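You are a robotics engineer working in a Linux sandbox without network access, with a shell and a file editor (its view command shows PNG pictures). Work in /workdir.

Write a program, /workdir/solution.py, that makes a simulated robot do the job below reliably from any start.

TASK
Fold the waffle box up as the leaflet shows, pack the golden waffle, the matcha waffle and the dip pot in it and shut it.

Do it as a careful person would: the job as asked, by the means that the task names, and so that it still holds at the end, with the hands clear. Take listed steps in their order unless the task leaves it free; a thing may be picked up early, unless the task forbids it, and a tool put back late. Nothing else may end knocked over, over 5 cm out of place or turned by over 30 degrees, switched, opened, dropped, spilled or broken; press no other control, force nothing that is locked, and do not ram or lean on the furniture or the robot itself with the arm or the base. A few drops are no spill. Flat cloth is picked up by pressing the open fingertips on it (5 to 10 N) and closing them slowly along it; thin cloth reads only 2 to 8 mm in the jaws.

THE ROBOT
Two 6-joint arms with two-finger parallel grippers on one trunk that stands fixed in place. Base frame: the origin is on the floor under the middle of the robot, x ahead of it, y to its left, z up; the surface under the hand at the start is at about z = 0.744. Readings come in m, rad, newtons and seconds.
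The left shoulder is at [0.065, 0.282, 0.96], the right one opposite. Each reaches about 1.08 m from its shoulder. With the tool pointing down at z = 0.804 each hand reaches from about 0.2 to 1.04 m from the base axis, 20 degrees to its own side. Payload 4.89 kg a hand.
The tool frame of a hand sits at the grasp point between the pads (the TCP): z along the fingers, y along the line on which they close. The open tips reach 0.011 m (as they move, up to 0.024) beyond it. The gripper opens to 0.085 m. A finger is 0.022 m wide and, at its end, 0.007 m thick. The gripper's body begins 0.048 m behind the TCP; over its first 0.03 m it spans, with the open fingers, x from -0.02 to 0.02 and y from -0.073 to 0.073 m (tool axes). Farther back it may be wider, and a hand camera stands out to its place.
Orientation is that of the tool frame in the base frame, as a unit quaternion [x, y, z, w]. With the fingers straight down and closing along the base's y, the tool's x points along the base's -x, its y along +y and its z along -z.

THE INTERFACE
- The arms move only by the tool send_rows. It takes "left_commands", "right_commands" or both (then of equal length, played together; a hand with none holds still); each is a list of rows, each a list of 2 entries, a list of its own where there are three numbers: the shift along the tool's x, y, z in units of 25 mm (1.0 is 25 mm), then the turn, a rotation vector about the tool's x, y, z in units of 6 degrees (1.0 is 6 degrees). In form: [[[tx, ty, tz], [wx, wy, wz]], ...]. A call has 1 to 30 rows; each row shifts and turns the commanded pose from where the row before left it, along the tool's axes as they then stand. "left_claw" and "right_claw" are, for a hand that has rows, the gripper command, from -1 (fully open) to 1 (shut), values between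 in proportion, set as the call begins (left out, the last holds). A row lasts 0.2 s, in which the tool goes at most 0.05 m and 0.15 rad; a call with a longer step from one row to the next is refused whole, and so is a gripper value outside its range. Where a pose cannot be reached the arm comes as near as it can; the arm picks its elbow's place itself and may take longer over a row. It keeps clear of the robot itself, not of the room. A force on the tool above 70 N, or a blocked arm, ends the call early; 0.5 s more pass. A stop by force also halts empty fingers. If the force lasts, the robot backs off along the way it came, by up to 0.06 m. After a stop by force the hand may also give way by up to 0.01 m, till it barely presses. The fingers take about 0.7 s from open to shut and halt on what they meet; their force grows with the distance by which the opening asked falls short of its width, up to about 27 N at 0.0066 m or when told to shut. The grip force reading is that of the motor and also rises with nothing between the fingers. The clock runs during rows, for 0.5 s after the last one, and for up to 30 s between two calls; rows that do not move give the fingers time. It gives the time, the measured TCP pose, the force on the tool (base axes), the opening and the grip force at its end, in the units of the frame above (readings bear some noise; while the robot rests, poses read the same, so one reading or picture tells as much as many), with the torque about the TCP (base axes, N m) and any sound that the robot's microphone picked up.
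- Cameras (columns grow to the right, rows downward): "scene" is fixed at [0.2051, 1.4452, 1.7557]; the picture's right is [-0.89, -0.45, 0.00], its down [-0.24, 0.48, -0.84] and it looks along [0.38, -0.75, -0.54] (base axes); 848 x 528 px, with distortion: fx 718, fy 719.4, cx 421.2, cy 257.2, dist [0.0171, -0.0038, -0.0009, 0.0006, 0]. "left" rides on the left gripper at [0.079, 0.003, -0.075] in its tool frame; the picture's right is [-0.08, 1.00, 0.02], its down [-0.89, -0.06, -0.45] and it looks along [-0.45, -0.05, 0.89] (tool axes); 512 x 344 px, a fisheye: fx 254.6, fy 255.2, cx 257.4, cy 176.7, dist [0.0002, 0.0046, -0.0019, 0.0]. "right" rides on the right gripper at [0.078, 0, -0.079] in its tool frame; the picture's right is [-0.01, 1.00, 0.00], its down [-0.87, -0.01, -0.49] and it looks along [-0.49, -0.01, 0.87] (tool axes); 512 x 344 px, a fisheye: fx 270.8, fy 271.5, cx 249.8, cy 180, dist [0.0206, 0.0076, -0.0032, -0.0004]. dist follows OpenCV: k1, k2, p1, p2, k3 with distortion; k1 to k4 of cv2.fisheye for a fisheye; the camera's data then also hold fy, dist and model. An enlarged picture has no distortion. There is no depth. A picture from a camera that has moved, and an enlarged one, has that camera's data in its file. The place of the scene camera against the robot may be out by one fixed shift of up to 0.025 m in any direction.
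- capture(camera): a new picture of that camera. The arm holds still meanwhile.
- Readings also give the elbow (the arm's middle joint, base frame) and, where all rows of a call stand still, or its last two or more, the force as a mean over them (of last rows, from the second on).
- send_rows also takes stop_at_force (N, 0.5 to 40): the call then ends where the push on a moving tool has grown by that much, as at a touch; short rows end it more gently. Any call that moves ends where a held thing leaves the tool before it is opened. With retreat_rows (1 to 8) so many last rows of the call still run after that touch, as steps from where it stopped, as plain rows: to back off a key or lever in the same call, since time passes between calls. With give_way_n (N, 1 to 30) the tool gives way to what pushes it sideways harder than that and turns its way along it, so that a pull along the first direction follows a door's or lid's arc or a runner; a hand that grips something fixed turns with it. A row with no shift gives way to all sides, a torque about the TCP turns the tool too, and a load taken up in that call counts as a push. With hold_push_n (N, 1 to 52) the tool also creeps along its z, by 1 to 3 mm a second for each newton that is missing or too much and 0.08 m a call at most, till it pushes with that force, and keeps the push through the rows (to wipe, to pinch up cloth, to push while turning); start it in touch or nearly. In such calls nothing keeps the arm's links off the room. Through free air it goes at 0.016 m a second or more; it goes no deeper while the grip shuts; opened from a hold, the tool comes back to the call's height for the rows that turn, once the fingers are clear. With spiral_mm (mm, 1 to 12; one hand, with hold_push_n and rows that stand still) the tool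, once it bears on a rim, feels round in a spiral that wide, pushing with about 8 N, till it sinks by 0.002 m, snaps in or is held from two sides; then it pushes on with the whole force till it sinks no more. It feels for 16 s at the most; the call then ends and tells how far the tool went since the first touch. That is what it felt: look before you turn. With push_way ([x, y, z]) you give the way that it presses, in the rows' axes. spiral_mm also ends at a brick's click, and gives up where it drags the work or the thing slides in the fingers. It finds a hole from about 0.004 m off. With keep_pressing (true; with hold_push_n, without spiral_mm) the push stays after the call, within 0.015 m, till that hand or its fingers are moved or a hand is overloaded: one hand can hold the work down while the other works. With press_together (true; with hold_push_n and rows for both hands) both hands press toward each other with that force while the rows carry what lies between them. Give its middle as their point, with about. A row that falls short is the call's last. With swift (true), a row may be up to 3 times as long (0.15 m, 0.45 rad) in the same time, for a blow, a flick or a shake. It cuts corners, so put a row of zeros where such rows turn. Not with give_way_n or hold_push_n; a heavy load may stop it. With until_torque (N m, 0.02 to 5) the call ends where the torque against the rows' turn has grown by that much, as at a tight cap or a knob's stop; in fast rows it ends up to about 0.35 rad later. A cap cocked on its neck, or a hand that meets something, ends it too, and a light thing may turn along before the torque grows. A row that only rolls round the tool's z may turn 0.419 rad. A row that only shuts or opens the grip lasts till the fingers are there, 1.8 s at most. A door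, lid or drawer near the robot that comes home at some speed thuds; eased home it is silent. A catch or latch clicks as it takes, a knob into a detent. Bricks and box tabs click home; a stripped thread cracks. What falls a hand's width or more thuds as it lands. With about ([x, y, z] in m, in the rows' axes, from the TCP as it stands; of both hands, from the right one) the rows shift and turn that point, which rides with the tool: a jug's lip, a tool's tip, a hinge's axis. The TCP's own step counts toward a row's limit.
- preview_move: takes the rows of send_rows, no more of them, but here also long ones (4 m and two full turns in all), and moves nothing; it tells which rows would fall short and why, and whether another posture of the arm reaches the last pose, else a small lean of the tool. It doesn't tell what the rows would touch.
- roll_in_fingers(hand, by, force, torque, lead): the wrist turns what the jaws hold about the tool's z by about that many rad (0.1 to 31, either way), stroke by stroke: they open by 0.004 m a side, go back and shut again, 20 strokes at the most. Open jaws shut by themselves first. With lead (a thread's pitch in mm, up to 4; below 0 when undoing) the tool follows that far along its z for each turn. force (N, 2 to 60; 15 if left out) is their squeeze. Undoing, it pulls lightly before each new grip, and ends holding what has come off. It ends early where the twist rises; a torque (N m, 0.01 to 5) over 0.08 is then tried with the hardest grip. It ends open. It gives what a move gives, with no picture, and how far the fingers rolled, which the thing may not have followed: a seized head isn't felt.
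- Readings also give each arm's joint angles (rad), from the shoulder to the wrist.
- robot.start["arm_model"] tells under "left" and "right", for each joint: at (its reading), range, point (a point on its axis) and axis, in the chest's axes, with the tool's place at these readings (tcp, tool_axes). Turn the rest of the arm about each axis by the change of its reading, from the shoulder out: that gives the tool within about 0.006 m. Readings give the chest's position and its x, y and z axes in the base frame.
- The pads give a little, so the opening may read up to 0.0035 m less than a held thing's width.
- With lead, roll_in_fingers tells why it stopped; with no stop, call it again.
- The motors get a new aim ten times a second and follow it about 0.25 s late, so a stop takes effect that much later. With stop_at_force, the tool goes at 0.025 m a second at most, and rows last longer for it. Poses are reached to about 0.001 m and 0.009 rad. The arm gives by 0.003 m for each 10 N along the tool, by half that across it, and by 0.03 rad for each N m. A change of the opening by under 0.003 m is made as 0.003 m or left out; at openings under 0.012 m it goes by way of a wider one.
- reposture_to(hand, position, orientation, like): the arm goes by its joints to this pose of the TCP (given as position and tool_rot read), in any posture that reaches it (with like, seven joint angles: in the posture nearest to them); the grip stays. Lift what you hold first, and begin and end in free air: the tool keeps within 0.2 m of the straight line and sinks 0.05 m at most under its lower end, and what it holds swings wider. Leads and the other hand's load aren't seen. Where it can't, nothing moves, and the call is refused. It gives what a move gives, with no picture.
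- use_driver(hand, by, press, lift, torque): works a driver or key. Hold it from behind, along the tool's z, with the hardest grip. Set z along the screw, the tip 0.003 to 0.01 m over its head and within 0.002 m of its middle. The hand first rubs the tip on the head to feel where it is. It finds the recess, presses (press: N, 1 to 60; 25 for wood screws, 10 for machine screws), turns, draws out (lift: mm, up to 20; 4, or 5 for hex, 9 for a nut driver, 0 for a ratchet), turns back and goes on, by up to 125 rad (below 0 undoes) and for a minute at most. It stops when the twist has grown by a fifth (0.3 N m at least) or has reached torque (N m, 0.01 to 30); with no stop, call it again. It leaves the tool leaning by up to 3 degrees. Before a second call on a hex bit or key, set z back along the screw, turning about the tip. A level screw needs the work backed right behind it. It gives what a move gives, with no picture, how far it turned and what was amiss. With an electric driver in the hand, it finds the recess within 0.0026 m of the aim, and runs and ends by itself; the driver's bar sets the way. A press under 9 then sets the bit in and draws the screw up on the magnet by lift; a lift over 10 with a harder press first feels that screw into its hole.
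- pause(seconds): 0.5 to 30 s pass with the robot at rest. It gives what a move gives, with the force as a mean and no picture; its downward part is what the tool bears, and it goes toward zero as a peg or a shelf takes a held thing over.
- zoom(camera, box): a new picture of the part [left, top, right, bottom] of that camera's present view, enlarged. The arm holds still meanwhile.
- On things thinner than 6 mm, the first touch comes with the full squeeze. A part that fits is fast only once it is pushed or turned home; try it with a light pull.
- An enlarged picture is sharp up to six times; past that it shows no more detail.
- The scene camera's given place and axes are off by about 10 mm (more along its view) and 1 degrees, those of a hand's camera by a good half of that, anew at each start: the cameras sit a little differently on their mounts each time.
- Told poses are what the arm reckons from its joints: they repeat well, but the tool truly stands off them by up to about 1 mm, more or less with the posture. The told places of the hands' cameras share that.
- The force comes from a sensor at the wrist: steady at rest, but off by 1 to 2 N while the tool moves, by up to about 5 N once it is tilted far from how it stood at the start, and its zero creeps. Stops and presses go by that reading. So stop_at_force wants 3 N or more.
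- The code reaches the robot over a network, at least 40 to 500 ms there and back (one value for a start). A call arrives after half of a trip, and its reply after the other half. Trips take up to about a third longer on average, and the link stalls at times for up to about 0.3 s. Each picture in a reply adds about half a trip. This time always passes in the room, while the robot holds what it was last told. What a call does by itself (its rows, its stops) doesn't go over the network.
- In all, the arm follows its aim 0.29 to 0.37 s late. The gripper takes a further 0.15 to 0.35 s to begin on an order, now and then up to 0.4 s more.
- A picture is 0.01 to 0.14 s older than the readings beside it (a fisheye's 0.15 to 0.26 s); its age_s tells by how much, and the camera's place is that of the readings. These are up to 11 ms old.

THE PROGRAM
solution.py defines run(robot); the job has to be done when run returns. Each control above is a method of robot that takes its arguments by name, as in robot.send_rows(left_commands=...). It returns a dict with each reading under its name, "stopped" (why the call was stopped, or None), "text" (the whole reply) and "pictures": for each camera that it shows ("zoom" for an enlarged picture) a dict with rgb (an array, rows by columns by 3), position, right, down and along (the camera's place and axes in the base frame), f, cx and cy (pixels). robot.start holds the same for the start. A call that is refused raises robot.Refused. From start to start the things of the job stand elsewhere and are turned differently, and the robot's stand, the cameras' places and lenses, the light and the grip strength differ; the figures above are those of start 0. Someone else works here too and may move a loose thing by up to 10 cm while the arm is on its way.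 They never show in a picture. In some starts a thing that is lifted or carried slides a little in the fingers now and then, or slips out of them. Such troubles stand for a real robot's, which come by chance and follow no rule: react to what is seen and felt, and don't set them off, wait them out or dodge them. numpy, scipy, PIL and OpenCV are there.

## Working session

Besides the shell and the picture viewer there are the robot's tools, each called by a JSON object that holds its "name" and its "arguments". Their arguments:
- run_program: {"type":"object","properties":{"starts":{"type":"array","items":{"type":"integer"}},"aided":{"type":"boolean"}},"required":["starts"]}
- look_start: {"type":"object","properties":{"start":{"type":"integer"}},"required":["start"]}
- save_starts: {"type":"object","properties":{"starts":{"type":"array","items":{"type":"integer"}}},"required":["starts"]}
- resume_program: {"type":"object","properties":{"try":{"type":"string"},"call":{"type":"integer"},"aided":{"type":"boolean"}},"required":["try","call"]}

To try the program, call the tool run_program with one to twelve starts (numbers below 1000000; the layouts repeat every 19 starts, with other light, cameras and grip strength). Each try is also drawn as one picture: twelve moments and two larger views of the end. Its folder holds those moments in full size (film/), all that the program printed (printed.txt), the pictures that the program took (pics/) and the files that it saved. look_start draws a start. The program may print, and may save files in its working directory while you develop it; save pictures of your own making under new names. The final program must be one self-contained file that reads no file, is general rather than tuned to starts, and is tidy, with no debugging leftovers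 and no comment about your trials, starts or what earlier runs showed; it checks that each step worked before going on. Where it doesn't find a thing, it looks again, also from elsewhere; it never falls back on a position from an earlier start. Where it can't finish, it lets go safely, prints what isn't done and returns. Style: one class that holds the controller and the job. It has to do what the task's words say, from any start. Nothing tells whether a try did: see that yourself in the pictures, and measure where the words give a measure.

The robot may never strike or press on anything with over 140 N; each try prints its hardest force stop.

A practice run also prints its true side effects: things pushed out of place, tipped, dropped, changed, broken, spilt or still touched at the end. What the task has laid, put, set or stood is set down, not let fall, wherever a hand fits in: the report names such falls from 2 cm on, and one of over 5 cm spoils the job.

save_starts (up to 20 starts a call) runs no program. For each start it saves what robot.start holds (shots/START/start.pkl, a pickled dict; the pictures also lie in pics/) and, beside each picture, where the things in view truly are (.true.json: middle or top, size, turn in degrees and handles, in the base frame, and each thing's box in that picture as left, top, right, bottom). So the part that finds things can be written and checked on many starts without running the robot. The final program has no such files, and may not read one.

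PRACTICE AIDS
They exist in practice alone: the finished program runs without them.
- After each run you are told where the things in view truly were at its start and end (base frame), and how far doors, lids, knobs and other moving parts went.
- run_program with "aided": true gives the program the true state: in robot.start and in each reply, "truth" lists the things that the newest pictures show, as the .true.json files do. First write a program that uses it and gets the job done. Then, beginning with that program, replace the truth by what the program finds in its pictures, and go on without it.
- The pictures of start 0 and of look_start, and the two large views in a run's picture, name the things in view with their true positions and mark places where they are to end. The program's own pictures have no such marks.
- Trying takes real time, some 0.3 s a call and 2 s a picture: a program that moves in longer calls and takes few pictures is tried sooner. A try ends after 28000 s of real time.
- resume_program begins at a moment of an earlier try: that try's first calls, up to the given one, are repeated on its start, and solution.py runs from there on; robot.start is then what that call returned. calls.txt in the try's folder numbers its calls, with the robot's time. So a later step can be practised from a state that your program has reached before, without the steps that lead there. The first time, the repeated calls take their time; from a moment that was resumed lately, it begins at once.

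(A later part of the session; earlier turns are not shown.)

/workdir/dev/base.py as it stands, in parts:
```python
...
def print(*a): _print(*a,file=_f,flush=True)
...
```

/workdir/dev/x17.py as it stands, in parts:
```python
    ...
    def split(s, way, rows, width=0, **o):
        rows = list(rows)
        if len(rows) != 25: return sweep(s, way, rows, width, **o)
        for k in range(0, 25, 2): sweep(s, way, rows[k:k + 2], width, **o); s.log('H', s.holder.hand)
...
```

{"name": "run_program", "arguments": {"starts": [190,191,192,193,194,195,196,197,198,199,200,201]}}

```text
start 190: the program ran to its end; ended at 2411 s after 838 calls; force stops 0; side effects: none; picture: runs/080_start190/film.png
truly, at the start (base frame, m): waffle box middle [0.749, 0.22, 0.745], turned -37.0 degrees; golden waffle middle [0.756, -0.267, 0.753], turned 115.0 degrees; waffle box inside top [0.75, 0.221, 0.747], turned -37.0 degrees; matcha waffle middle [0.92, -0.294, 0.753], turned 57.0 degrees; dip pot middle [0.829, -0.084, 0.756], turned 126.0 degrees; waffle box left side middle [0.655, 0.291, 0.745], turned to -0.0 degrees (shut 90.0, open 0.0); waffle box left front ear middle [0.593, 0.209, 0.745], turned to -0.0 degrees (shut 90.0, open 0.0); waffle box left back ear middle [0.717, 0.373, 0.745], turned to 0.0 degrees (shut 90.0, open 0.0); waffle box front wall middle [0.687, 0.137, 0.745], turned to -0.0 degrees (shut 90.0, open 0.0); waffle box wall top middle [0.669, 0.114, 0.745], turned to -0.0 degrees (shut 90.0, open 0.0); waffle box back wall middle [0.812, 0.302, 0.745], turned to -0.0 degrees (shut 90.0, open 0.0); waffle box inner wall middle [0.651, 0.09, 0.745], turned to -0.0 degrees (shut 90.0, open 0.0); waffle box left lid wing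 middle [0.787, 0.448, 0.745], turned to 0.0 degrees (shut 90.0, open 0.0); waffle box right side middle [0.843, 0.148, 0.745], turned to -0.0 degrees (shut 90.0, open 0.0); waffle box lid middle [0.871, 0.38, 0.745], turned to 0.0 degrees (shut 90.0, open 0.0); waffle box right front ear middle [0.781, 0.067, 0.745], turned to -0.0 degrees (shut 90.0, open 0.0)
truly, at the end (base frame, m): 
truly, parts that move: waffle box left side turns from 90 (shut) to 0 (open) degrees: -0 at the start, -0 to 149.2 on the way, 89.8 at the end; waffle box left front ear turns from 90 (shut) to 0 (open) degrees: -0 at the start, -38.2 to 145.2 on the way, 89.6 at the end; waffle box left back ear turns from 90 (shut) to 0 (open) degrees: 0 at the start, -38.2 to 148.4 on the way, 89.5 at the end; waffle box front wall turns from 90 (shut) to 0 (open) degrees: -0 at the start, -0 to 90.5 on the way, 89.5 at the end; waffle box wall top turns from 90 (shut) to 0 (open) degrees: -0 at the start, -0 to 95.8 on the way, 80.9 at the end; waffle box back wall turns from 90 (shut) to 0 (open) degrees: -0 at the start, -0.4 to 90.5 on the way, 87.6 at the end; waffle box inner wall turns from 90 (shut) to 0 (open) degrees: -0 at the start, -0 to 109.3 on the way, 98.3 at the end; waffle box left lid wing turns from 90 (shut) to 0 (open) degrees: 0 at the start, 0 to 163.4 on the way, 94.7 at the end

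start 191: the program ran to its end; ended at 2438 s after 811 calls; force stops 0; side effects: none; picture: runs/080_start191/film.png
truly, at the start (base frame, m): waffle box middle [0.839, 0.011, 0.742], turned 169.0 degrees; golden waffle middle [0.869, -0.385, 0.75], turned -44.0 degrees; waffle box inside top [0.839, 0.009, 0.744], turned 169.0 degrees; matcha waffle middle [0.648, -0.347, 0.75], turned 113.0 degrees; dip pot middle [0.958, -0.382, 0.753], turned 70.0 degrees; waffle box right front ear middle [0.743, 0.134, 0.742], turned to -0.0 degrees (shut 90.0, open 0.0); waffle box right side middle [0.723, 0.034, 0.742], turned to -0.0 degrees (shut 90.0, open 0.0); waffle box right back ear middle [0.704, -0.067, 0.742], turned to 0.0 degrees (shut 90.0, open 0.0); waffle box lid flap middle [0.782, -0.278, 0.742], turned to 0.0 degrees (shut 90.0, open 0.0); waffle box front wall middle [0.859, 0.112, 0.742], turned to -0.0 degrees (shut 90.0, open 0.0); waffle box right lid wing middle [0.695, -0.169, 0.742], turned to 0.0 degrees (shut 90.0, open 0.0); waffle box wall top middle [0.865, 0.142, 0.742], turned to -0.0 degrees (shut 90.0, open 0.0); waffle box inner wall middle [0.87, 0.171, 0.742], turned to -0.0 degrees (shut 90.0, open 0.0); waffle box back wall middle [0.819, -0.09, 0.742], turned to -0.0 degrees (shut 90.0, open 0.0); waffle box lid middle [0.8, -0.186, 0.742], turned to 0.0 degrees (shut 90.0, open 0.0)
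truly, at the end (base frame, m): waffle box middle [0.707, 0.156, 0.742], turned 169.0 degrees; golden waffle middle [0.761, 0.142, 0.753], turned 79.0 degrees; waffle box inside top [0.706, 0.155, 0.744], turned 169.0 degrees; matcha waffle middle [0.714, 0.153, 0.753], turned 79.0 degrees
truly, parts that move: waffle box right front ear turns from 90 (shut) to 0 (open) degrees: -0 at the start, -37.5 to 146.4 on the way, 89.6 at the end; waffle box right side turns from 90 (shut) to 0 (open) degrees: -0 at the start, -0 to 148.9 on the way, 90.3 at the end; waffle box right back ear turns from 90 (shut) to 0 (open) degrees: 0 at the start, -37.4 to 151.6 on the way, 89.5 at the end; waffle box lid flap turns from 90 (shut) to 0 (open) degrees: 0 at the start, 0 to 116.7 on the way, 87.5 at the end; waffle box front wall turns from 90 (shut) to 0 (open) degrees: -0 at the start, -0 to 90.5 on the way, 89.5 at the end; waffle box right lid wing turns from 90 (shut) to 0 (open) degrees: 0 at the start, -0.1 to 162.2 on the way, 96.1 at the end; waffle box wall top turns from 90 (shut) to 0 (open) degrees: -0 at the start, -0 to 97.2 on the way, 80.6 at the end; waffle box inner wall turns from 90 (shut) to 0 (open) degrees: -0 at the start, -0 to 109 on the way, 98.5 at the end

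start 192: the program ran to its end; ended at 2587 s after 889 calls; force stops 0; side effects: none; picture: runs/080_start192/film.png
truly, at the start (base frame, m): waffle box middle [0.812, 0.155, 0.75], turned 7.0 degrees; golden waffle middle [1.043, 0.084, 0.758], turned -103.0 degrees; waffle box inside top [0.812, 0.157, 0.751], turned 7.0 degrees; matcha waffle middle [0.925, -0.134, 0.758], turned -170.0 degrees; dip pot middle [1.045, -0.147, 0.76], turned 116.0 degrees; waffle box left back ear middle [0.683, 0.243, 0.75], turned to 0.0 degrees (shut 90.0, open 0.0); waffle box left lid wing middle [0.681, 0.346, 0.75], turned to 0.0 degrees (shut 90.0, open 0.0); waffle box left side middle [0.695, 0.141, 0.75], turned to -0.0 degrees (shut 90.0, open 0.0); waffle box left front ear middle [0.707, 0.039, 0.75], turned to -0.0 degrees (shut 90.0, open 0.0); waffle box back wall middle [0.8, 0.258, 0.75], turned to -0.0 degrees (shut 90.0, open 0.0); waffle box lid middle [0.788, 0.355, 0.75], turned to 0.0 degrees (shut 90.0, open 0.0); waffle box lid flap middle [0.777, 0.448, 0.75], turned to 0.0 degrees (shut 90.0, open 0.0)
truly, at the end (base frame, m): 
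truly, parts that move: waffle box left back ear turns from 90 (shut) to 0 (open) degrees: 0 at the start, -31.8 to 149 on the way, 89.5 at the end; waffle box left lid wing turns from 90 (shut) to 0 (open) degrees: 0 at the start, 0 to 160.9 on the way, 95.7 at the end; waffle box left side turns from 90 (shut) to 0 (open) degrees: -0 at the start, -0 to 147.7 on the way, 89.9 at the end; waffle box left front ear turns from 90 (shut) to 0 (open) degrees: -0 at the start, -31.8 to 146.4 on the way, 89.6 at the end; waffle box back wall turns from 90 (shut) to 0 (open) degrees: -0 at the start, -0 to 90.5 on the way, 87.5 at the end; waffle box lid turns from 90 (shut) to 0 (open) degrees: 0 at the start, 0 to 90.9 on the way, 90.9 at the end; waffle box lid flap turns from 90 (shut) to 0 (open) degrees: 0 at the start, 0 to 118.4 on the way, 88.6 at the end; waffle box right back ear turns from 90 (shut) to 0 (open) degrees: 0 at the start, -41.7 to 149.9 on the way, 89.5 at the end

start 193: the program ran to its end; ended at 2496 s after 999 calls; force stops 0; side effects: none; picture: runs/080_start193/film.png
truly, at the start (base frame, m): waffle box middle [0.778, -0.195, 0.75], turned -24.0 degrees; golden waffle middle [0.896, -0.475, 0.758], turned 78.0 degrees; waffle box inside top [0.778, -0.194, 0.751], turned -24.0 degrees; matcha waffle middle [0.69, -0.541, 0.758], turned 29.0 degrees; dip pot middle [0.605, -0.415, 0.76], turned 6.0 degrees; waffle box left back ear middle [0.713, -0.053, 0.75], turned to 0.0 degrees (shut 90.0, open 0.0); waffle box left side middle [0.67, -0.146, 0.75], turned to -0.0 degrees (shut 90.0, open 0.0); waffle box left lid wing middle [0.765, 0.035, 0.75], turned to 0.0 degrees (shut 90.0, open 0.0); waffle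 box left front ear middle [0.628, -0.24, 0.75], turned to -0.0 degrees (shut 90.0, open 0.0); waffle box inner wall middle [0.71, -0.343, 0.75], turned to -0.0 degrees (shut 90.0, open 0.0); waffle box back wall middle [0.82, -0.101, 0.75], turned to -0.0 degrees (shut 90.0, open 0.0); waffle box wall top middle [0.723, -0.316, 0.75], turned to -0.0 degrees (shut 90.0, open 0.0); waffle box lid middle [0.861, -0.012, 0.75], turned to 0.0 degrees (shut 90.0, open 0.0); waffle box front wall middle [0.735, -0.289, 0.75], turned to -0.0 degrees (shut 90.0, open 0.0)
truly, at the end (base frame, m): 
truly, parts that move: waffle box left back ear turns from 90 (shut) to 0 (open) degrees: 0 at the start, -29.7 to 148.4 on the way, 89.5 at the end; waffle box left side turns from 90 (shut) to 0 (open) degrees: -0 at the start, -0 to 147.2 on the way, 89.7 at the end; waffle box left lid wing turns from 90 (shut) to 0 (open) degrees: 0 at the start, 0 to 162 on the way, 96 at the end; waffle box left front ear turns from 90 (shut) to 0 (open) degrees: -0 at the start, -29.8 to 142.7 on the way, 89.6 at the end; waffle box inner wall turns from 90 (shut) to 0 (open) degrees: -0 at the start, -0 to 108.6 on the way, 98.3 at the end; waffle box back wall turns from 90 (shut) to 0 (open) degrees: -0 at the start, -0.1 to 90.5 on the way, 87.6 at the end; waffle box wall top turns from 90 (shut) to 0 (open) degrees: -0 at the start, -0 to 97 on the way, 80.8 at the end; waffle box lid turns from 90 (shut) to 0 (open) degrees: 0 at the start, -0.4 to 92.1 on the way, 92.1 at the end

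start 194: the program ran to its end; ended at 2490 s after 921 calls; force stops 0; side effects: none; picture: runs/080_start194/film.png
truly, at the start (base frame, m): waffle box middle [0.775, 0.021, 0.743], turned -175.0 degrees; golden waffle middle [0.71, -0.399, 0.752], turned -164.0 degrees; waffle box inside top [0.775, 0.019, 0.744], turned -175.0 degrees; matcha waffle middle [0.868, -0.502, 0.752], turned 32.0 degrees; dip pot middle [0.893, -0.363, 0.754], turned -135.0 degrees; waffle box right side middle [0.657, 0.01, 0.743], turned to -0.0 degrees (shut 90.0, open 0.0); waffle box right front ear middle [0.647, 0.112, 0.743], turned to -0.0 degrees (shut 90.0, open 0.0); waffle box right back ear middle [0.667, -0.092, 0.743], turned to 0.0 degrees (shut 90.0, open 0.0); waffle box front wall middle [0.765, 0.124, 0.743], turned to -0.0 degrees (shut 90.0, open 0.0); waffle box wall top middle [0.762, 0.154, 0.743], turned to -0.0 degrees (shut 90.0, open 0.0); waffle box inner wall middle [0.759, 0.183, 0.743], turned to -0.0 degrees (shut 90.0, open 0.0); waffle box right lid wing middle [0.687, -0.193, 0.743], turned to 0.0 degrees (shut 90.0, open 0.0); waffle box back wall middle [0.785, -0.082, 0.743], turned to -0.0 degrees (shut 90.0, open 0.0)
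truly, at the end (base frame, m): waffle box middle [0.719, 0.129, 0.743], turned 169.0 degrees; golden waffle middle [0.769, 0.119, 0.755], turned -100.0 degrees; waffle box inside top [0.719, 0.127, 0.744], turned 169.0 degrees; matcha waffle middle [0.718, 0.125, 0.755], turned 80.0 degrees; dip pot middle [0.663, 0.136, 0.757], turned -115.0 degrees
truly, parts that move: waffle box right side turns from 90 (shut) to 0 (open) degrees: -0 at the start, -0 to 149.2 on the way, 89.7 at the end; waffle box right front ear turns from 90 (shut) to 0 (open) degrees: -0 at the start, -38.2 to 144.5 on the way, 89.6 at the end; waffle box right back ear turns from 90 (shut) to 0 (open) degrees: 0 at the start, -38.2 to 151.4 on the way, 89.5 at the end; waffle box front wall turns from 90 (shut) to 0 (open) degrees: -0 at the start, -0.1 to 90.5 on the way, 89.5 at the end; waffle box wall top turns from 90 (shut) to 0 (open) degrees: -0 at the start, -0 to 91.4 on the way, 80.7 at the end; waffle box inner wall turns from 90 (shut) to 0 (open) degrees: -0 at the start, -0 to 110.5 on the way, 98.4 at the end; waffle box right lid wing turns from 90 (shut) to 0 (open) degrees: 0 at the start, 0 to 162.1 on the way, 95.5 at the end; waffle box back wall turns from 90 (shut) to 0 (open) degrees: -0 at the start, -0.1 to 90.5 on the way, 87.7 at the end

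start 195: the program ran to its end; ended at 2229 s after 780 calls; force stops 0; side effects: none; picture: runs/080_start195/film.png
truly, at the start (base frame, m): waffle box middle [0.829, 0.152, 0.736], turned 31.0 degrees; golden waffle middle [0.919, -0.22, 0.743], turned 135.0 degrees; waffle box inside top [0.828, 0.154, 0.737], turned 31.0 degrees; matcha waffle middle [1.05, -0.296, 0.743], turned -68.0 degrees; dip pot middle [0.762, -0.253, 0.746], turned 42.0 degrees; waffle box left lid wing middle [0.633, 0.274, 0.736], turned to 0.0 degrees (shut 90.0, open 0.0); waffle box left back ear middle [0.675, 0.18, 0.736], turned to 0.0 degrees (shut 90.0, open 0.0); waffle box lid middle [0.727, 0.325, 0.736], turned to 0.0 degrees (shut 90.0, open 0.0); waffle box left side middle [0.727, 0.092, 0.736], turned to -0.0 degrees (shut 90.0, open 0.0); waffle box back wall middle [0.776, 0.241, 0.736], turned to -0.0 degrees (shut 90.0, open 0.0); waffle box lid flap middle [0.679, 0.406, 0.736], turned to 0.0 degrees (shut 90.0, open 0.0); waffle box right lid wing middle [0.817, 0.383, 0.736], turned to 0.0 degrees (shut 90.0, open 0.0); waffle box left front ear middle [0.779, 0.004, 0.736], turned to -0.0 degrees (shut 90.0, open 0.0); waffle box right back ear middle [0.878, 0.3, 0.736], turned to 0.0 degrees (shut 90.0, open 0.0); waffle box front wall middle [0.881, 0.063, 0.736], turned to -0.0 degrees (shut 90.0, open 0.0); waffle box right side middle [0.931, 0.212, 0.736], turned to -0.0 degrees (shut 90.0, open 0.0)
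truly, at the end (base frame, m): 
truly, parts that move: waffle box left lid wing turns from 90 (shut) to 0 (open) degrees: 0 at the start, 0 to 160.5 on the way, 95.2 at the end; waffle box left back ear turns from 90 (shut) to 0 (open) degrees: 0 at the start, -35.1 to 149 on the way, 89.5 at the end; waffle box lid turns from 90 (shut) to 0 (open) degrees: 0 at the start, -0.1 to 91.6 on the way, 91.6 at the end; waffle box left side turns from 90 (shut) to 0 (open) degrees: -0 at the start, -0 to 148.4 on the way, 89.7 at the end; waffle box back wall turns from 90 (shut) to 0 (open) degrees: -0 at the start, -0 to 90.5 on the way, 87.6 at the end; waffle box lid flap turns from 90 (shut) to 0 (open) degrees: 0 at the start, 0 to 116.5 on the way, 88.1 at the end; waffle box right lid wing turns from 90 (shut) to 0 (open) degrees: 0 at the start, 0 to 161.3 on the way, 90.4 at the end; waffle box left front ear turns from 90 (shut) to 0 (open) degrees: -0 at the start, -35.2 to 143.9 on the way, 89.6 at the end

start 196: the program ran to its end; ended at 2368 s after 841 calls; force stops 0; side effects: none; picture: runs/080_start196/film.png
truly, at the start (base frame, m): waffle box middle [0.777, 0.012, 0.733], turned -2.0 degrees; golden waffle middle [0.903, -0.308, 0.742], turned -7.0 degrees; waffle box inside top [0.777, 0.014, 0.735], turned -2.0 degrees; matcha waffle middle [0.721, -0.436, 0.742], turned 64.0 degrees; dip pot middle [0.868, -0.399, 0.745], turned 68.0 degrees; waffle box left back ear middle [0.663, 0.119, 0.733], turned to 0.0 degrees (shut 90.0, open 0.0); waffle box left side middle [0.659, 0.017, 0.733], turned to -0.0 degrees (shut 90.0, open 0.0); waffle box back wall middle [0.781, 0.115, 0.733], turned to -0.0 degrees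 (shut 90.0, open 0.0); waffle box left lid wing middle [0.678, 0.22, 0.733], turned to 0.0 degrees (shut 90.0, open 0.0); waffle box left front ear middle [0.655, -0.086, 0.733], turned to -0.0 degrees (shut 90.0, open 0.0); waffle box lid middle [0.785, 0.213, 0.733], turned to 0.0 degrees (shut 90.0, open 0.0); waffle box front wall middle [0.772, -0.091, 0.733], turned to -0.0 degrees (shut 90.0, open 0.0); waffle box wall top middle [0.771, -0.121, 0.733], turned to -0.0 degrees (shut 90.0, open 0.0); waffle box right back ear middle [0.899, 0.11, 0.733], turned to 0.0 degrees (shut 90.0, open 0.0); waffle box inner wall middle [0.77, -0.151, 0.733], turned to -0.0 degrees (shut 90.0, open 0.0); waffle box right side middle [0.895, 0.007, 0.733], turned to -0.0 degrees (shut 90.0, open 0.0)
truly, at the end (base frame, m): waffle box middle [0.739, -0.028, 0.733], turned -4.0 degrees
truly, parts that move: waffle box left back ear turns from 90 (shut) to 0 (open) degrees: 0 at the start, -29.2 to 148.8 on the way, 89.5 at the end; waffle box left side turns from 90 (shut) to 0 (open) degrees: -0 at the start, -0 to 147.1 on the way, 90.1 at the end; waffle box back wall turns from 90 (shut) to 0 (open) degrees: -0 at the start, -0.2 to 90.5 on the way, 87.6 at the end; waffle box left lid wing turns from 90 (shut) to 0 (open) degrees: 0 at the start, 0 to 160.9 on the way, 95.3 at the end; waffle box left front ear turns from 90 (shut) to 0 (open) degrees: -0 at the start, -29.2 to 143.8 on the way, 89.6 at the end; waffle box lid turns from 90 (shut) to 0 (open) degrees: 0 at the start, 0 to 91.7 on the way, 91.7 at the end; waffle box front wall turns from 90 (shut) to 0 (open) degrees: -0 at the start, -0 to 90.6 on the way, 89.5 at the end; waffle box wall top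 turns from 90 (shut) to 0 (open) degrees: -0 at the start, -0 to 96.9 on the way, 80.3 at the end

start 197: the program ran to its end; ended at 2571 s after 879 calls; force stops 1, the hardest at 70 N; side effects: none; picture: runs/080_start197/film.png
truly, at the start (base frame, m): waffle box middle [0.702, 0.353, 0.734], turned 53.0 degrees; golden waffle middle [0.917, 0.234, 0.742], turned 174.0 degrees; waffle box inside top [0.7, 0.354, 0.736], turned 53.0 degrees; matcha waffle middle [0.884, 0.067, 0.742], turned 32.0 degrees; dip pot middle [0.964, 0.033, 0.744], turned -9.0 degrees; waffle box left lid wing middle [0.474, 0.392, 0.734], turned to 0.0 degrees (shut 90.0, open 0.0); waffle box lid middle [0.542, 0.475, 0.734], turned to 0.0 degrees (shut 90.0, open 0.0); waffle box lid flap middle [0.468, 0.532, 0.734], turned to 0.0 degrees (shut 90.0, open 0.0); waffle box left back ear middle [0.549, 0.321, 0.734], turned to 0.0 degrees (shut 90.0, open 0.0); waffle box back wall middle [0.62, 0.416, 0.734], turned to -0.0 degrees (shut 90.0, open 0.0); waffle box right lid wing middle [0.604, 0.562, 0.734], turned to 0.0 degrees (shut 90.0, open 0.0); waffle box right back ear middle [0.692, 0.509, 0.734], turned to 0.0 degrees (shut 90.0, open 0.0); waffle box left side middle [0.63, 0.259, 0.734], turned to 0.0 degrees (shut 90.0, open 0.0); waffle box left front ear middle [0.712, 0.197, 0.734], turned to -0.0 degrees (shut 90.0, open 0.0); waffle box right side middle [0.773, 0.447, 0.734], turned to -0.0 degrees (shut 90.0, open 0.0); waffle box front wall middle [0.784, 0.29, 0.734], turned to -0.0 degrees (shut 90.0, open 0.0)
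truly, at the end (base frame, m): 
truly, parts that move: waffle box left lid wing turns from 90 (shut) to 0 (open) degrees: 0 at the start, -0.4 to 161.3 on the way, 94.9 at the end; waffle box lid turns from 90 (shut) to 0 (open) degrees: 0 at the start, 0 to 92.1 on the way, 92.1 at the end; waffle box lid flap turns from 90 (shut) to 0 (open) degrees: 0 at the start, 0 to 114.5 on the way, 87.6 at the end; waffle box left back ear turns from 90 (shut) to 0 (open) degrees: 0 at the start, -41.2 to 149.3 on the way, 89.5 at the end; waffle box back wall turns from 90 (shut) to 0 (open) degrees: -0 at the start, -0.4 to 90.5 on the way, 87.6 at the end; waffle box right lid wing turns from 90 (shut) to 0 (open) degrees: 0 at the start, 0 to 159.6 on the way, 90.3 at the end; waffle box right back ear turns from 90 (shut) to 0 (open) degrees: 0 at the start, -44.1 to 149.1 on the way, 89.5 at the end; waffle box left side turns from 90 (shut) to 0 (open) degrees: 0 at the start, -0.1 to 150 on the way, 90 at the end

start 198: the program ran to its end; ended at 2500 s after 957 calls; force stops 0; side effects: none; picture: runs/080_start198/film.png
truly, at the start (base frame, m): waffle box middle [0.786, 0.224, 0.746], turned 158.0 degrees; golden waffle middle [0.871, -0.254, 0.755], turned 86.0 degrees; waffle box inside top [0.785, 0.223, 0.748], turned 158.0 degrees; matcha waffle middle [0.767, -0.463, 0.755], turned 103.0 degrees; dip pot middle [0.854, -0.369, 0.757], turned 35.0 degrees; waffle box right back ear middle [0.638, 0.173, 0.746], turned to 0.0 degrees (shut 90.0, open 0.0); waffle box right lid wing middle [0.61, 0.074, 0.746], turned to 0.0 degrees (shut 90.0, open 0.0); waffle box right side middle [0.676, 0.268, 0.746], turned to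 0.0 degrees (shut 90.0, open 0.0); waffle box back wall middle [0.747, 0.128, 0.746], turned to -0.0 degrees (shut 90.0, open 0.0); waffle box lid middle [0.711, 0.037, 0.746], turned to -0.0 degrees (shut 90.0, open 0.0); waffle box right front ear middle [0.714, 0.363, 0.746], turned to -0.0 degrees (shut 90.0, open 0.0); waffle box lid flap middle [0.676, -0.049, 0.746], turned to 0.0 degrees (shut 90.0, open 0.0); waffle box left back ear middle [0.857, 0.085, 0.746], turned to 0.0 degrees (shut 90.0, open 0.0); waffle box front wall middle [0.824, 0.32, 0.746], turned to -0.0 degrees (shut 90.0, open 0.0); waffle box left lid wing middle [0.809, -0.006, 0.746], turned to 0.0 degrees (shut 90.0, open 0.0); waffle box left side middle [0.895, 0.18, 0.746], turned to -0.0 degrees (shut 90.0, open 0.0)
truly, at the end (base frame, m): waffle box middle [0.728, 0.206, 0.746], turned -178.0 degrees; golden waffle middle [0.783, 0.204, 0.758], turned -88.0 degrees; waffle box inside top [0.728, 0.204, 0.748], turned -178.0 degrees; matcha waffle middle [0.732, 0.204, 0.758], turned 92.0 degrees
truly, parts that move: waffle box right back ear turns from 90 (shut) to 0 (open) degrees: 0 at the start, -36.7 to 151.2 on the way, 89.5 at the end; waffle box right lid wing turns from 90 (shut) to 0 (open) degrees: 0 at the start, 0 to 162 on the way, 95.4 at the end; waffle box right side turns from 90 (shut) to 0 (open) degrees: 0 at the start, 0 to 148.8 on the way, 89.4 at the end; waffle box back wall turns from 90 (shut) to 0 (open) degrees: -0 at the start, -0.1 to 90.5 on the way, 87.6 at the end; waffle box lid turns from 90 (shut) to 0 (open) degrees: -0 at the start, -0.1 to 92.7 on the way, 92.7 at the end; waffle box right front ear turns from 90 (shut) to 0 (open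) degrees: -0 at the start, -36.8 to 145.1 on the way, 89.6 at the end; waffle box lid flap turns from 90 (shut) to 0 (open) degrees: 0 at the start, 0 to 116 on the way, 87 at the end; waffle box left back ear turns from 90 (shut) to 0 (open) degrees: 0 at the start, -42.1 to 150.1 on the way, 89.5 at the end

start 199: the program ran to its end; ended at 2490 s after 904 calls; force stops 0; side effects: none; picture: runs/080_start199/film.png
truly, at the start (base frame, m): waffle box middle [0.703, 0.255, 0.742], turned 20.0 degrees; golden waffle middle [1.013, -0.119, 0.751], turned -70.0 degrees; waffle box inside top [0.703, 0.257, 0.744], turned 20.0 degrees; matcha waffle middle [0.846, -0.094, 0.751], turned 73.0 degrees; dip pot middle [0.951, 0.035, 0.752], turned 44.0 degrees; waffle box back wall middle [0.667, 0.352, 0.742], turned to -0.0 degrees (shut 90.0, open 0.0); waffle box left back ear middle [0.557, 0.311, 0.742], turned to 0.0 degrees (shut 90.0, open 0.0); waffle box left lid wing middle [0.532, 0.41, 0.742], turned to 0.0 degrees (shut 90.0, open 0.0); waffle box lid middle [0.634, 0.444, 0.742], turned to 0.0 degrees (shut 90.0, open 0.0); waffle box left side middle [0.592, 0.215, 0.742], turned to -0.0 degrees (shut 90.0, open 0.0); waffle box right back ear middle [0.778, 0.392, 0.742], turned to 0.0 degrees (shut 90.0, open 0.0); waffle box right lid wing middle [0.733, 0.484, 0.742], turned to 0.0 degrees (shut 90.0, open 0.0); waffle box lid flap middle [0.601, 0.532, 0.742], turned to 0.0 degrees (shut 90.0, open 0.0); waffle box right side middle [0.814, 0.296, 0.742], turned to -0.0 degrees (shut 90.0, open 0.0); waffle box front wall middle [0.739, 0.158, 0.742], turned to -0.0 degrees (shut 90.0, open 0.0); waffle box left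 front ear middle [0.628, 0.118, 0.742], turned to -0.0 degrees (shut 90.0, open 0.0)
truly, at the end (base frame, m): 
truly, parts that move: waffle box back wall turns from 90 (shut) to 0 (open) degrees: -0 at the start, -0.3 to 90.5 on the way, 87.7 at the end; waffle box left back ear turns from 90 (shut) to 0 (open) degrees: 0 at the start, -43.5 to 150.5 on the way, 89.5 at the end; waffle box left lid wing turns from 90 (shut) to 0 (open) degrees: 0 at the start, -0.2 to 161.8 on the way, 96 at the end; waffle box lid turns from 90 (shut) to 0 (open) degrees: 0 at the start, 0 to 92.9 on the way, 92.9 at the end; waffle box left side turns from 90 (shut) to 0 (open) degrees: -0 at the start, -0 to 150.5 on the way, 89.8 at the end; waffle box right back ear turns from 90 (shut) to 0 (open) degrees: 0 at the start, -42.1 to 150 on the way, 89.5 at the end; waffle box right lid wing turns from 90 (shut) to 0 (open) degrees: 0 at the start, 0 to 160.6 on the way, 95.2 at the end; waffle box lid flap turns from 90 (shut) to 0 (open) degrees: 0 at the start, 0 to 117.6 on the way, 86.9 at the end

start 200: the program ran to its end; ended at 2233 s after 804 calls; force stops 0; side effects: none; picture: runs/080_start200/film.png
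truly, at the start (base frame, m): waffle box middle [0.805, 0.022, 0.734], turned 149.0 degrees; golden waffle middle [0.667, -0.356, 0.742], turned 168.0 degrees; waffle box inside top [0.804, 0.02, 0.735], turned 149.0 degrees; matcha waffle middle [0.801, -0.366, 0.742], turned 64.0 degrees; dip pot middle [0.874, -0.457, 0.743], turned -38.0 degrees; waffle box right side middle [0.704, 0.083, 0.734], turned to 0.0 degrees (shut 90.0, open 0.0); waffle box right front ear middle [0.757, 0.171, 0.734], turned to -0.0 degrees (shut 90.0, open 0.0); waffle box right back ear middle [0.651, -0.005, 0.734], turned to 0.0 degrees (shut 90.0, open 0.0); waffle box lid flap middle [0.653, -0.23, 0.734], turned to 0.0 degrees (shut 90.0, open 0.0); waffle box front wall middle [0.859, 0.11, 0.734], turned to -0.0 degrees (shut 90.0, open 0.0); waffle box wall top middle [0.874, 0.136, 0.734], turned to -0.0 degrees (shut 90.0, open 0.0); waffle box back wall middle [0.752, -0.066, 0.734], turned to -0.0 degrees (shut 90.0, open 0.0); waffle box inner wall middle [0.89, 0.161, 0.734], turned to -0.0 degrees (shut 90.0, open 0.0); waffle box right lid wing middle [0.608, -0.098, 0.734], turned to 0.0 degrees (shut 90.0, open 0.0); waffle box lid middle [0.701, -0.15, 0.734], turned to -0.0 degrees (shut 90.0, open 0.0); waffle box left side middle [0.906, -0.039, 0.734], turned to -0.0 degrees (shut 90.0, open 0.0)
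truly, at the end (base frame, m): waffle box middle [0.748, 0.096, 0.734], turned 168.0 degrees; golden waffle middle [0.801, 0.081, 0.745], turned -102.0 degrees; waffle box inside top [0.748, 0.095, 0.735], turned 168.0 degrees; matcha waffle middle [0.756, 0.093, 0.745], turned 78.0 degrees; dip pot middle [0.701, 0.103, 0.746], turned -8.0 degrees
truly, parts that move: waffle box right side turns from 90 (shut) to 0 (open) degrees: 0 at the start, 0 to 149 on the way, 90.3 at the end; waffle box right front ear turns from 90 (shut) to 0 (open) degrees: -0 at the start, -37.8 to 144.4 on the way, 89.6 at the end; waffle box right back ear turns from 90 (shut) to 0 (open) degrees: 0 at the start, -37.7 to 149.8 on the way, 89.5 at the end; waffle box lid flap turns from 90 (shut) to 0 (open) degrees: 0 at the start, 0 to 115.8 on the way, 87.3 at the end; waffle box front wall turns from 90 (shut) to 0 (open) degrees: -0 at the start, -0 to 90.5 on the way, 89.5 at the end; waffle box wall top turns from 90 (shut) to 0 (open) degrees: -0 at the start, -0 to 97.1 on the way, 80.6 at the end; waffle box back wall turns from 90 (shut) to 0 (open) degrees: -0 at the start, -0.1 to 90.5 on the way, 87.6 at the end; waffle box inner wall turns from 90 (shut) to 0 (open) degrees: -0 at the start, -0 to 109.3 on the way, 98.5 at the end

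start 201: the program ran to its end; ended at 2615 s after 902 calls; force stops 0; side effects: none; picture: runs/080_start201/film.png
truly, at the start (base frame, m): waffle box middle [0.76, 0.197, 0.735], turned 12.0 degrees; golden waffle middle [0.673, -0.162, 0.743], turned 104.0 degrees; waffle box inside top [0.76, 0.199, 0.736], turned 12.0 degrees; matcha waffle middle [0.763, -0.077, 0.743], turned 111.0 degrees; dip pot middle [1.067, -0.292, 0.745], turned -13.0 degrees; waffle box left back ear middle [0.624, 0.274, 0.735], turned to 0.0 degrees (shut 90.0, open 0.0); waffle box left lid wing middle [0.614, 0.376, 0.735], turned to 0.0 degrees (shut 90.0, open 0.0); waffle box left side middle [0.645, 0.173, 0.735], turned to -0.0 degrees (shut 90.0, open 0.0); waffle box back wall middle [0.74, 0.298, 0.735], turned to -0.0 degrees (shut 90.0, open 0.0); waffle box lid middle [0.72, 0.394, 0.735], turned to 0.0 degrees (shut 90.0, open 0.0); waffle box left front ear middle [0.666, 0.073, 0.735], turned to -0.0 degrees (shut 90.0, open 0.0); waffle box lid flap middle [0.701, 0.486, 0.735], turned to 0.0 degrees (shut 90.0, open 0.0); waffle box front wall middle [0.781, 0.096, 0.735], turned to -0.0 degrees (shut 90.0, open 0.0); waffle box right back ear middle [0.855, 0.321, 0.735], turned to 0.0 degrees (shut 90.0, open 0.0); waffle box right lid wing middle [0.824, 0.419, 0.735], turned to 0.0 degrees (shut 90.0, open 0.0); waffle box wall top middle [0.787, 0.067, 0.735], turned to -0.0 degrees (shut 90.0, open 0.0)
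truly, at the end (base frame, m): 
truly, parts that move: waffle box left back ear turns from 90 (shut) to 0 (open) degrees: 0 at the start, -34.7 to 148.7 on the way, 89.5 at the end; waffle box left lid wing turns from 90 (shut) to 0 (open) degrees: 0 at the start, 0 to 161.1 on the way, 95.9 at the end; waffle box left side turns from 90 (shut) to 0 (open) degrees: -0 at the start, -0 to 148.3 on the way, 90.2 at the end; waffle box back wall turns from 90 (shut) to 0 (open) degrees: -0 at the start, -0 to 90.5 on the way, 87.6 at the end; waffle box lid turns from 90 (shut) to 0 (open) degrees: 0 at the start, -0.2 to 92.6 on the way, 92.6 at the end; waffle box left front ear turns from 90 (shut) to 0 (open) degrees: -0 at the start, -34.8 to 144.6 on the way, 89.6 at the end; waffle box lid flap turns from 90 (shut) to 0 (open) degrees: 0 at the start, 0 to 116.8 on the way, 87.2 at the end; waffle box front wall turns from 90 (shut) to 0 (open) degrees: -0 at the start, -0 to 90.5 on the way, 89.5 at the end
```

```bash
cd /workdir; wc -c runs/080*/printed.txt | head -13; ls runs/080_start190/film; ls runs/080_start190/pics | tail -22 | tr '\n' ' '; python3 -c "
from PIL import Image
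print(Image.open('runs/080_start190/film.png').size)
import glob
for f in sorted(glob.glob('runs/080_start190/film/*'))[-3:]: print(f, Image.open(f).size)"; grep -n -B3 -A3 "limit" runs/080_start197/calls.txt | cut -c1-220
```

```text
0 runs/080_start190/printed.txt
0 runs/080_start191/printed.txt
0 runs/080_start192/printed.txt
0 runs/080_start193/printed.txt
0 runs/080_start194/printed.txt
0 runs/080_start195/printed.txt
0 runs/080_start196/printed.txt
0 runs/080_start197/printed.txt
0 runs/080_start198/printed.txt
0 runs/080_start199/printed.txt
0 runs/080_start200/printed.txt
0 runs/080_start201/printed.txt
0 total
00_0s.png
01_62s.png
02_129s.png
03_224s.png
04_357s.png
05_573s.png
06_883s.png
07_1094s.png
08_1355s.png
09_1672s.png
10_2060s.png
11_2411s.png
831_right.json 831_right.png 835_right.json 835_right.png 837_right.json 837_right.png 847_left.json 847_left.png 849_left.json 849_left.png 859_left.json 859_left.png 862_left.json 862_left.png 875_left.json 875_left.png 878_left.json 878_left.png 897_left.json 897_left.png 900_left.json 900_left.png (1280, 1000)
runs/080_start190/film/09_1672s.png (640, 400)
runs/080_start190/film/10_2060s.png (640, 400)
runs/080_start190/film/11_2411s.png (640, 400)
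```

View /workdir/runs/080_start197/film.png

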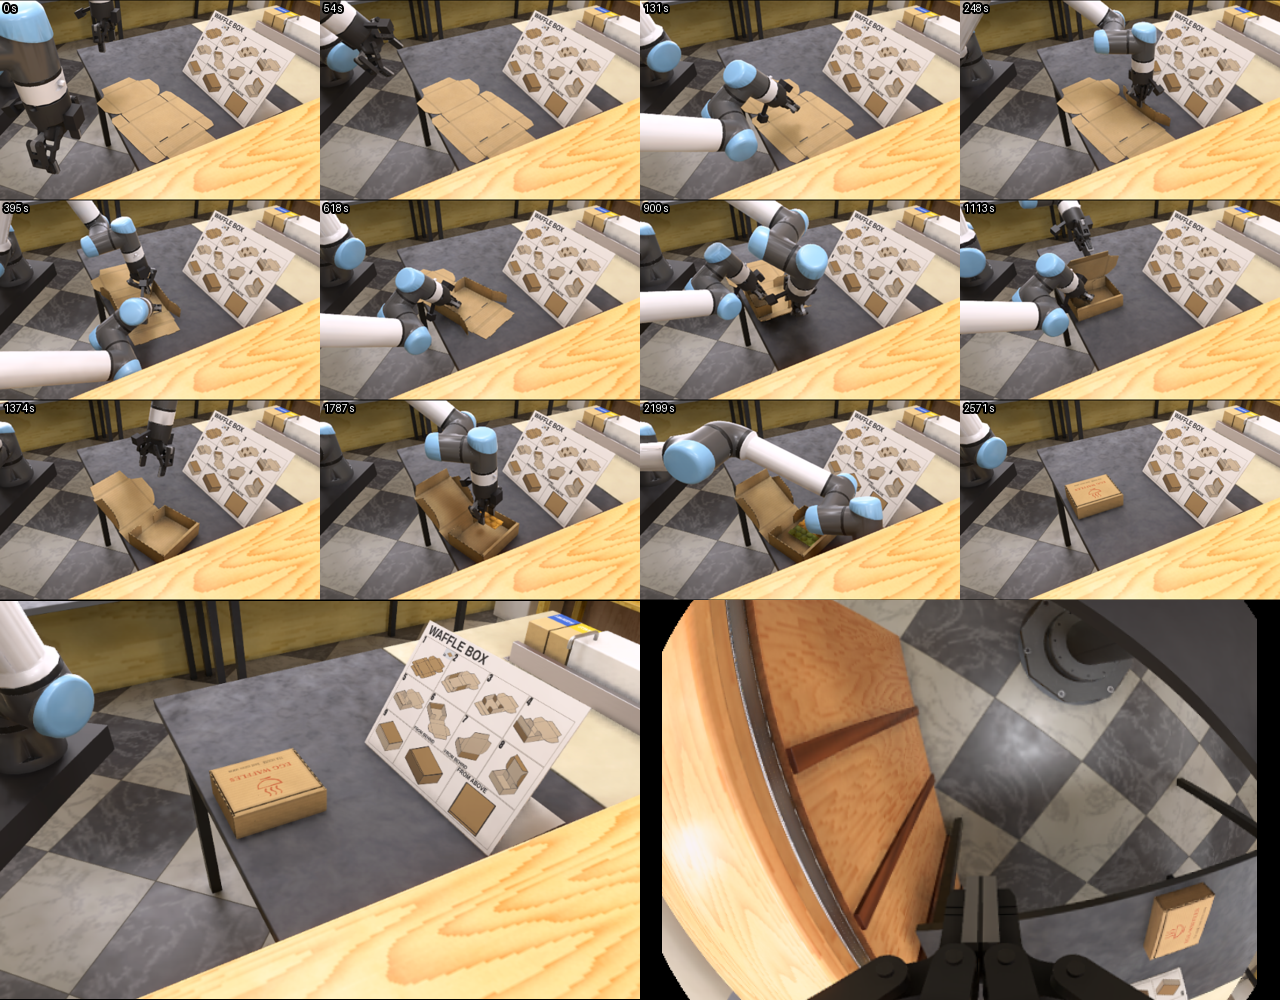

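```bash
cd /workdir && cat > tmp/ends.py <<'EOF'
import glob,sys,cv2,numpy as np,os
tiles=[]
for d in sorted(sum((glob.glob('/workdir/runs/'+g) for g in sys.argv[1:]),[])):
    fs=sorted(glob.glob(d+'/pics/*.png'),key=lambda f:int(os.path.basename(f).split('_')[0]))
    def green(f):
        im=np.log(cv2.imread(f)[90:300,130:380].astype(float)+8); b,g,r=np.moveaxis(im,2,0)
        return ((g-b>.45)&(3*(r-g)-(g-b)/2<-.1)&(g>4)).sum()
    p=max(fs[-14:-3],key=green)
    a,b=(cv2.resize(cv2.imread(f)[60:344,110:400],(215,210)) for f in (p,fs[-1]))
    c=cv2.resize(cv2.imread(sorted(glob.glob(d+'/film/*'))[-1])[60:380,110:470],(236,210))
    t=np.hstack([a,b,c]); cv2.putText(t,d.split('start')[1],(4,18),0,.6,(0,255,255),2); tiles.append(t)
while len(tiles)%2: tiles.append(tiles[0]*0)
cv2.imwrite('/workdir/tmp/sheet.png',np.vstack([np.hstack(tiles[k:k+2]) for k in range(0,len(tiles),2)]))
EOF
python3 tmp/ends.py '080*'; head -c 600 runs/080_start197/calls.txt; grep -v "send_rows\|pause\|capture" runs/080_start197/calls.txt | head -3;  grep -i "stop" runs/080_start197/calls.txt | cut -c1-200 | head
```

```text
1 0.1 s capture
2 0.5 s capture
3 5.3 s send_rows
4 8.5 s send_rows
5 10.2 s send_rows
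6 13.6 s send_rows
7 13.8 s capture
8 20.8 s send_rows
9 21.0 s capture
10 26.8 s send_rows
11 27.1 s capture
12 28.1 s capture
13 35.2 s send_rows
14 36.8 s send_rows
15 42.7 s send_rows
16 42.9 s capture
17 48.4 s send_rows
18 48.6 s capture
19 54.4 s send_rows
20 54.6 s capture
21 56.1 s capture
22 66.4 s send_rows
23 70.5 s send_rows
24 70.7 s capture
25 77.8 s send_rows
26 78.0 s capture
27 83.6 s send_rows
28 83.8 s capture
29 90.8 s send_rows
30 95.5 s send_rows
31 95.7 s capture
32 102.9 s send_rows
```

View /workdir/tmp/sheet.png

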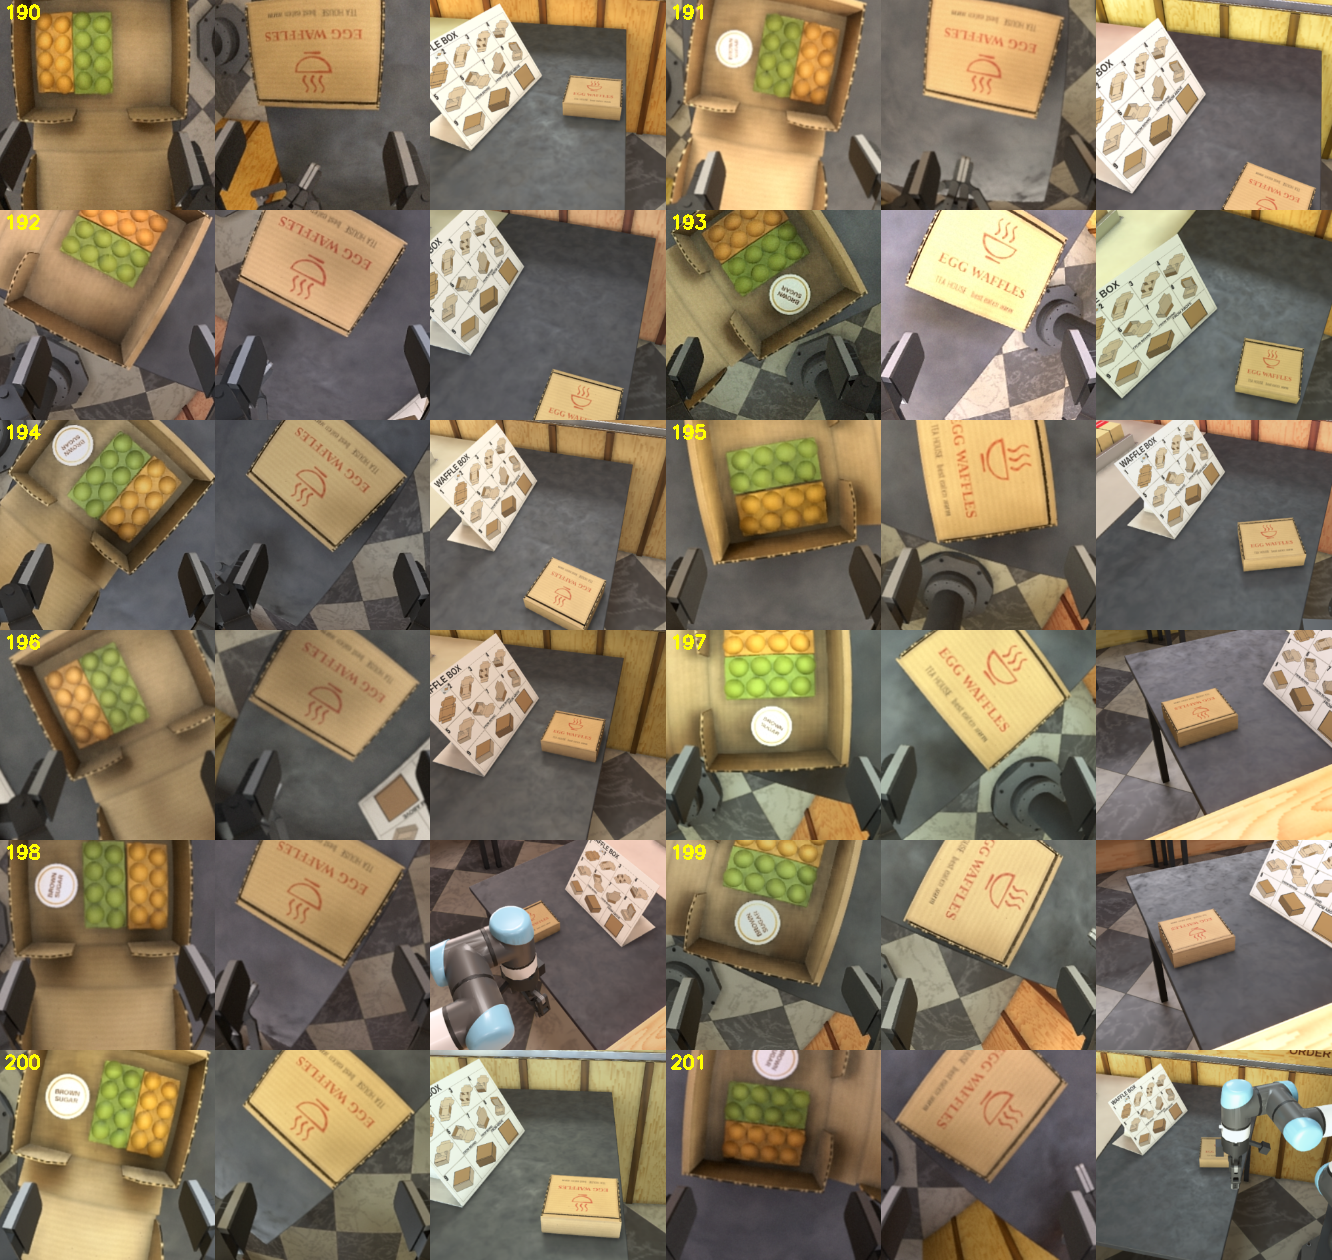

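```bash
cd /workdir && python3 - <<'EOF'
import glob,cv2,numpy as np,os
rows=[]
for n in (190,192,195,196):
    fs=sorted(glob.glob(f'runs/080_start{n}/pics/*.png'),key=lambda f:int(os.path.basename(f).split('_')[0]))
    rows.append(np.hstack([cv2.resize(cv2.imread(f)[40:344,90:420],(190,175)) for f in fs[-11:-6]]))
cv2.imwrite('tmp/sheet.png',np.vstack(rows))
EOF
cmp solution.py tmp/final_080.py && echo same
```

```text
same
```

View /workdir/tmp/sheet.png

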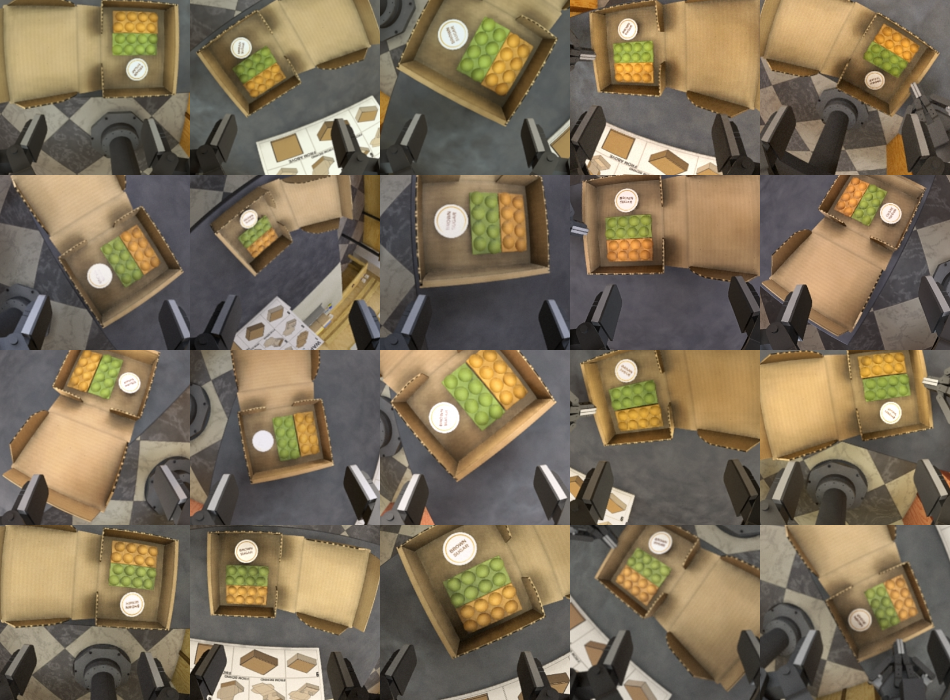

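```bash
cd /workdir; python3 -c "print([n%19 for n in (4321,31337,271828,555555,987654)])"
```

```text
[8, 6, 14, 14, 15]
```

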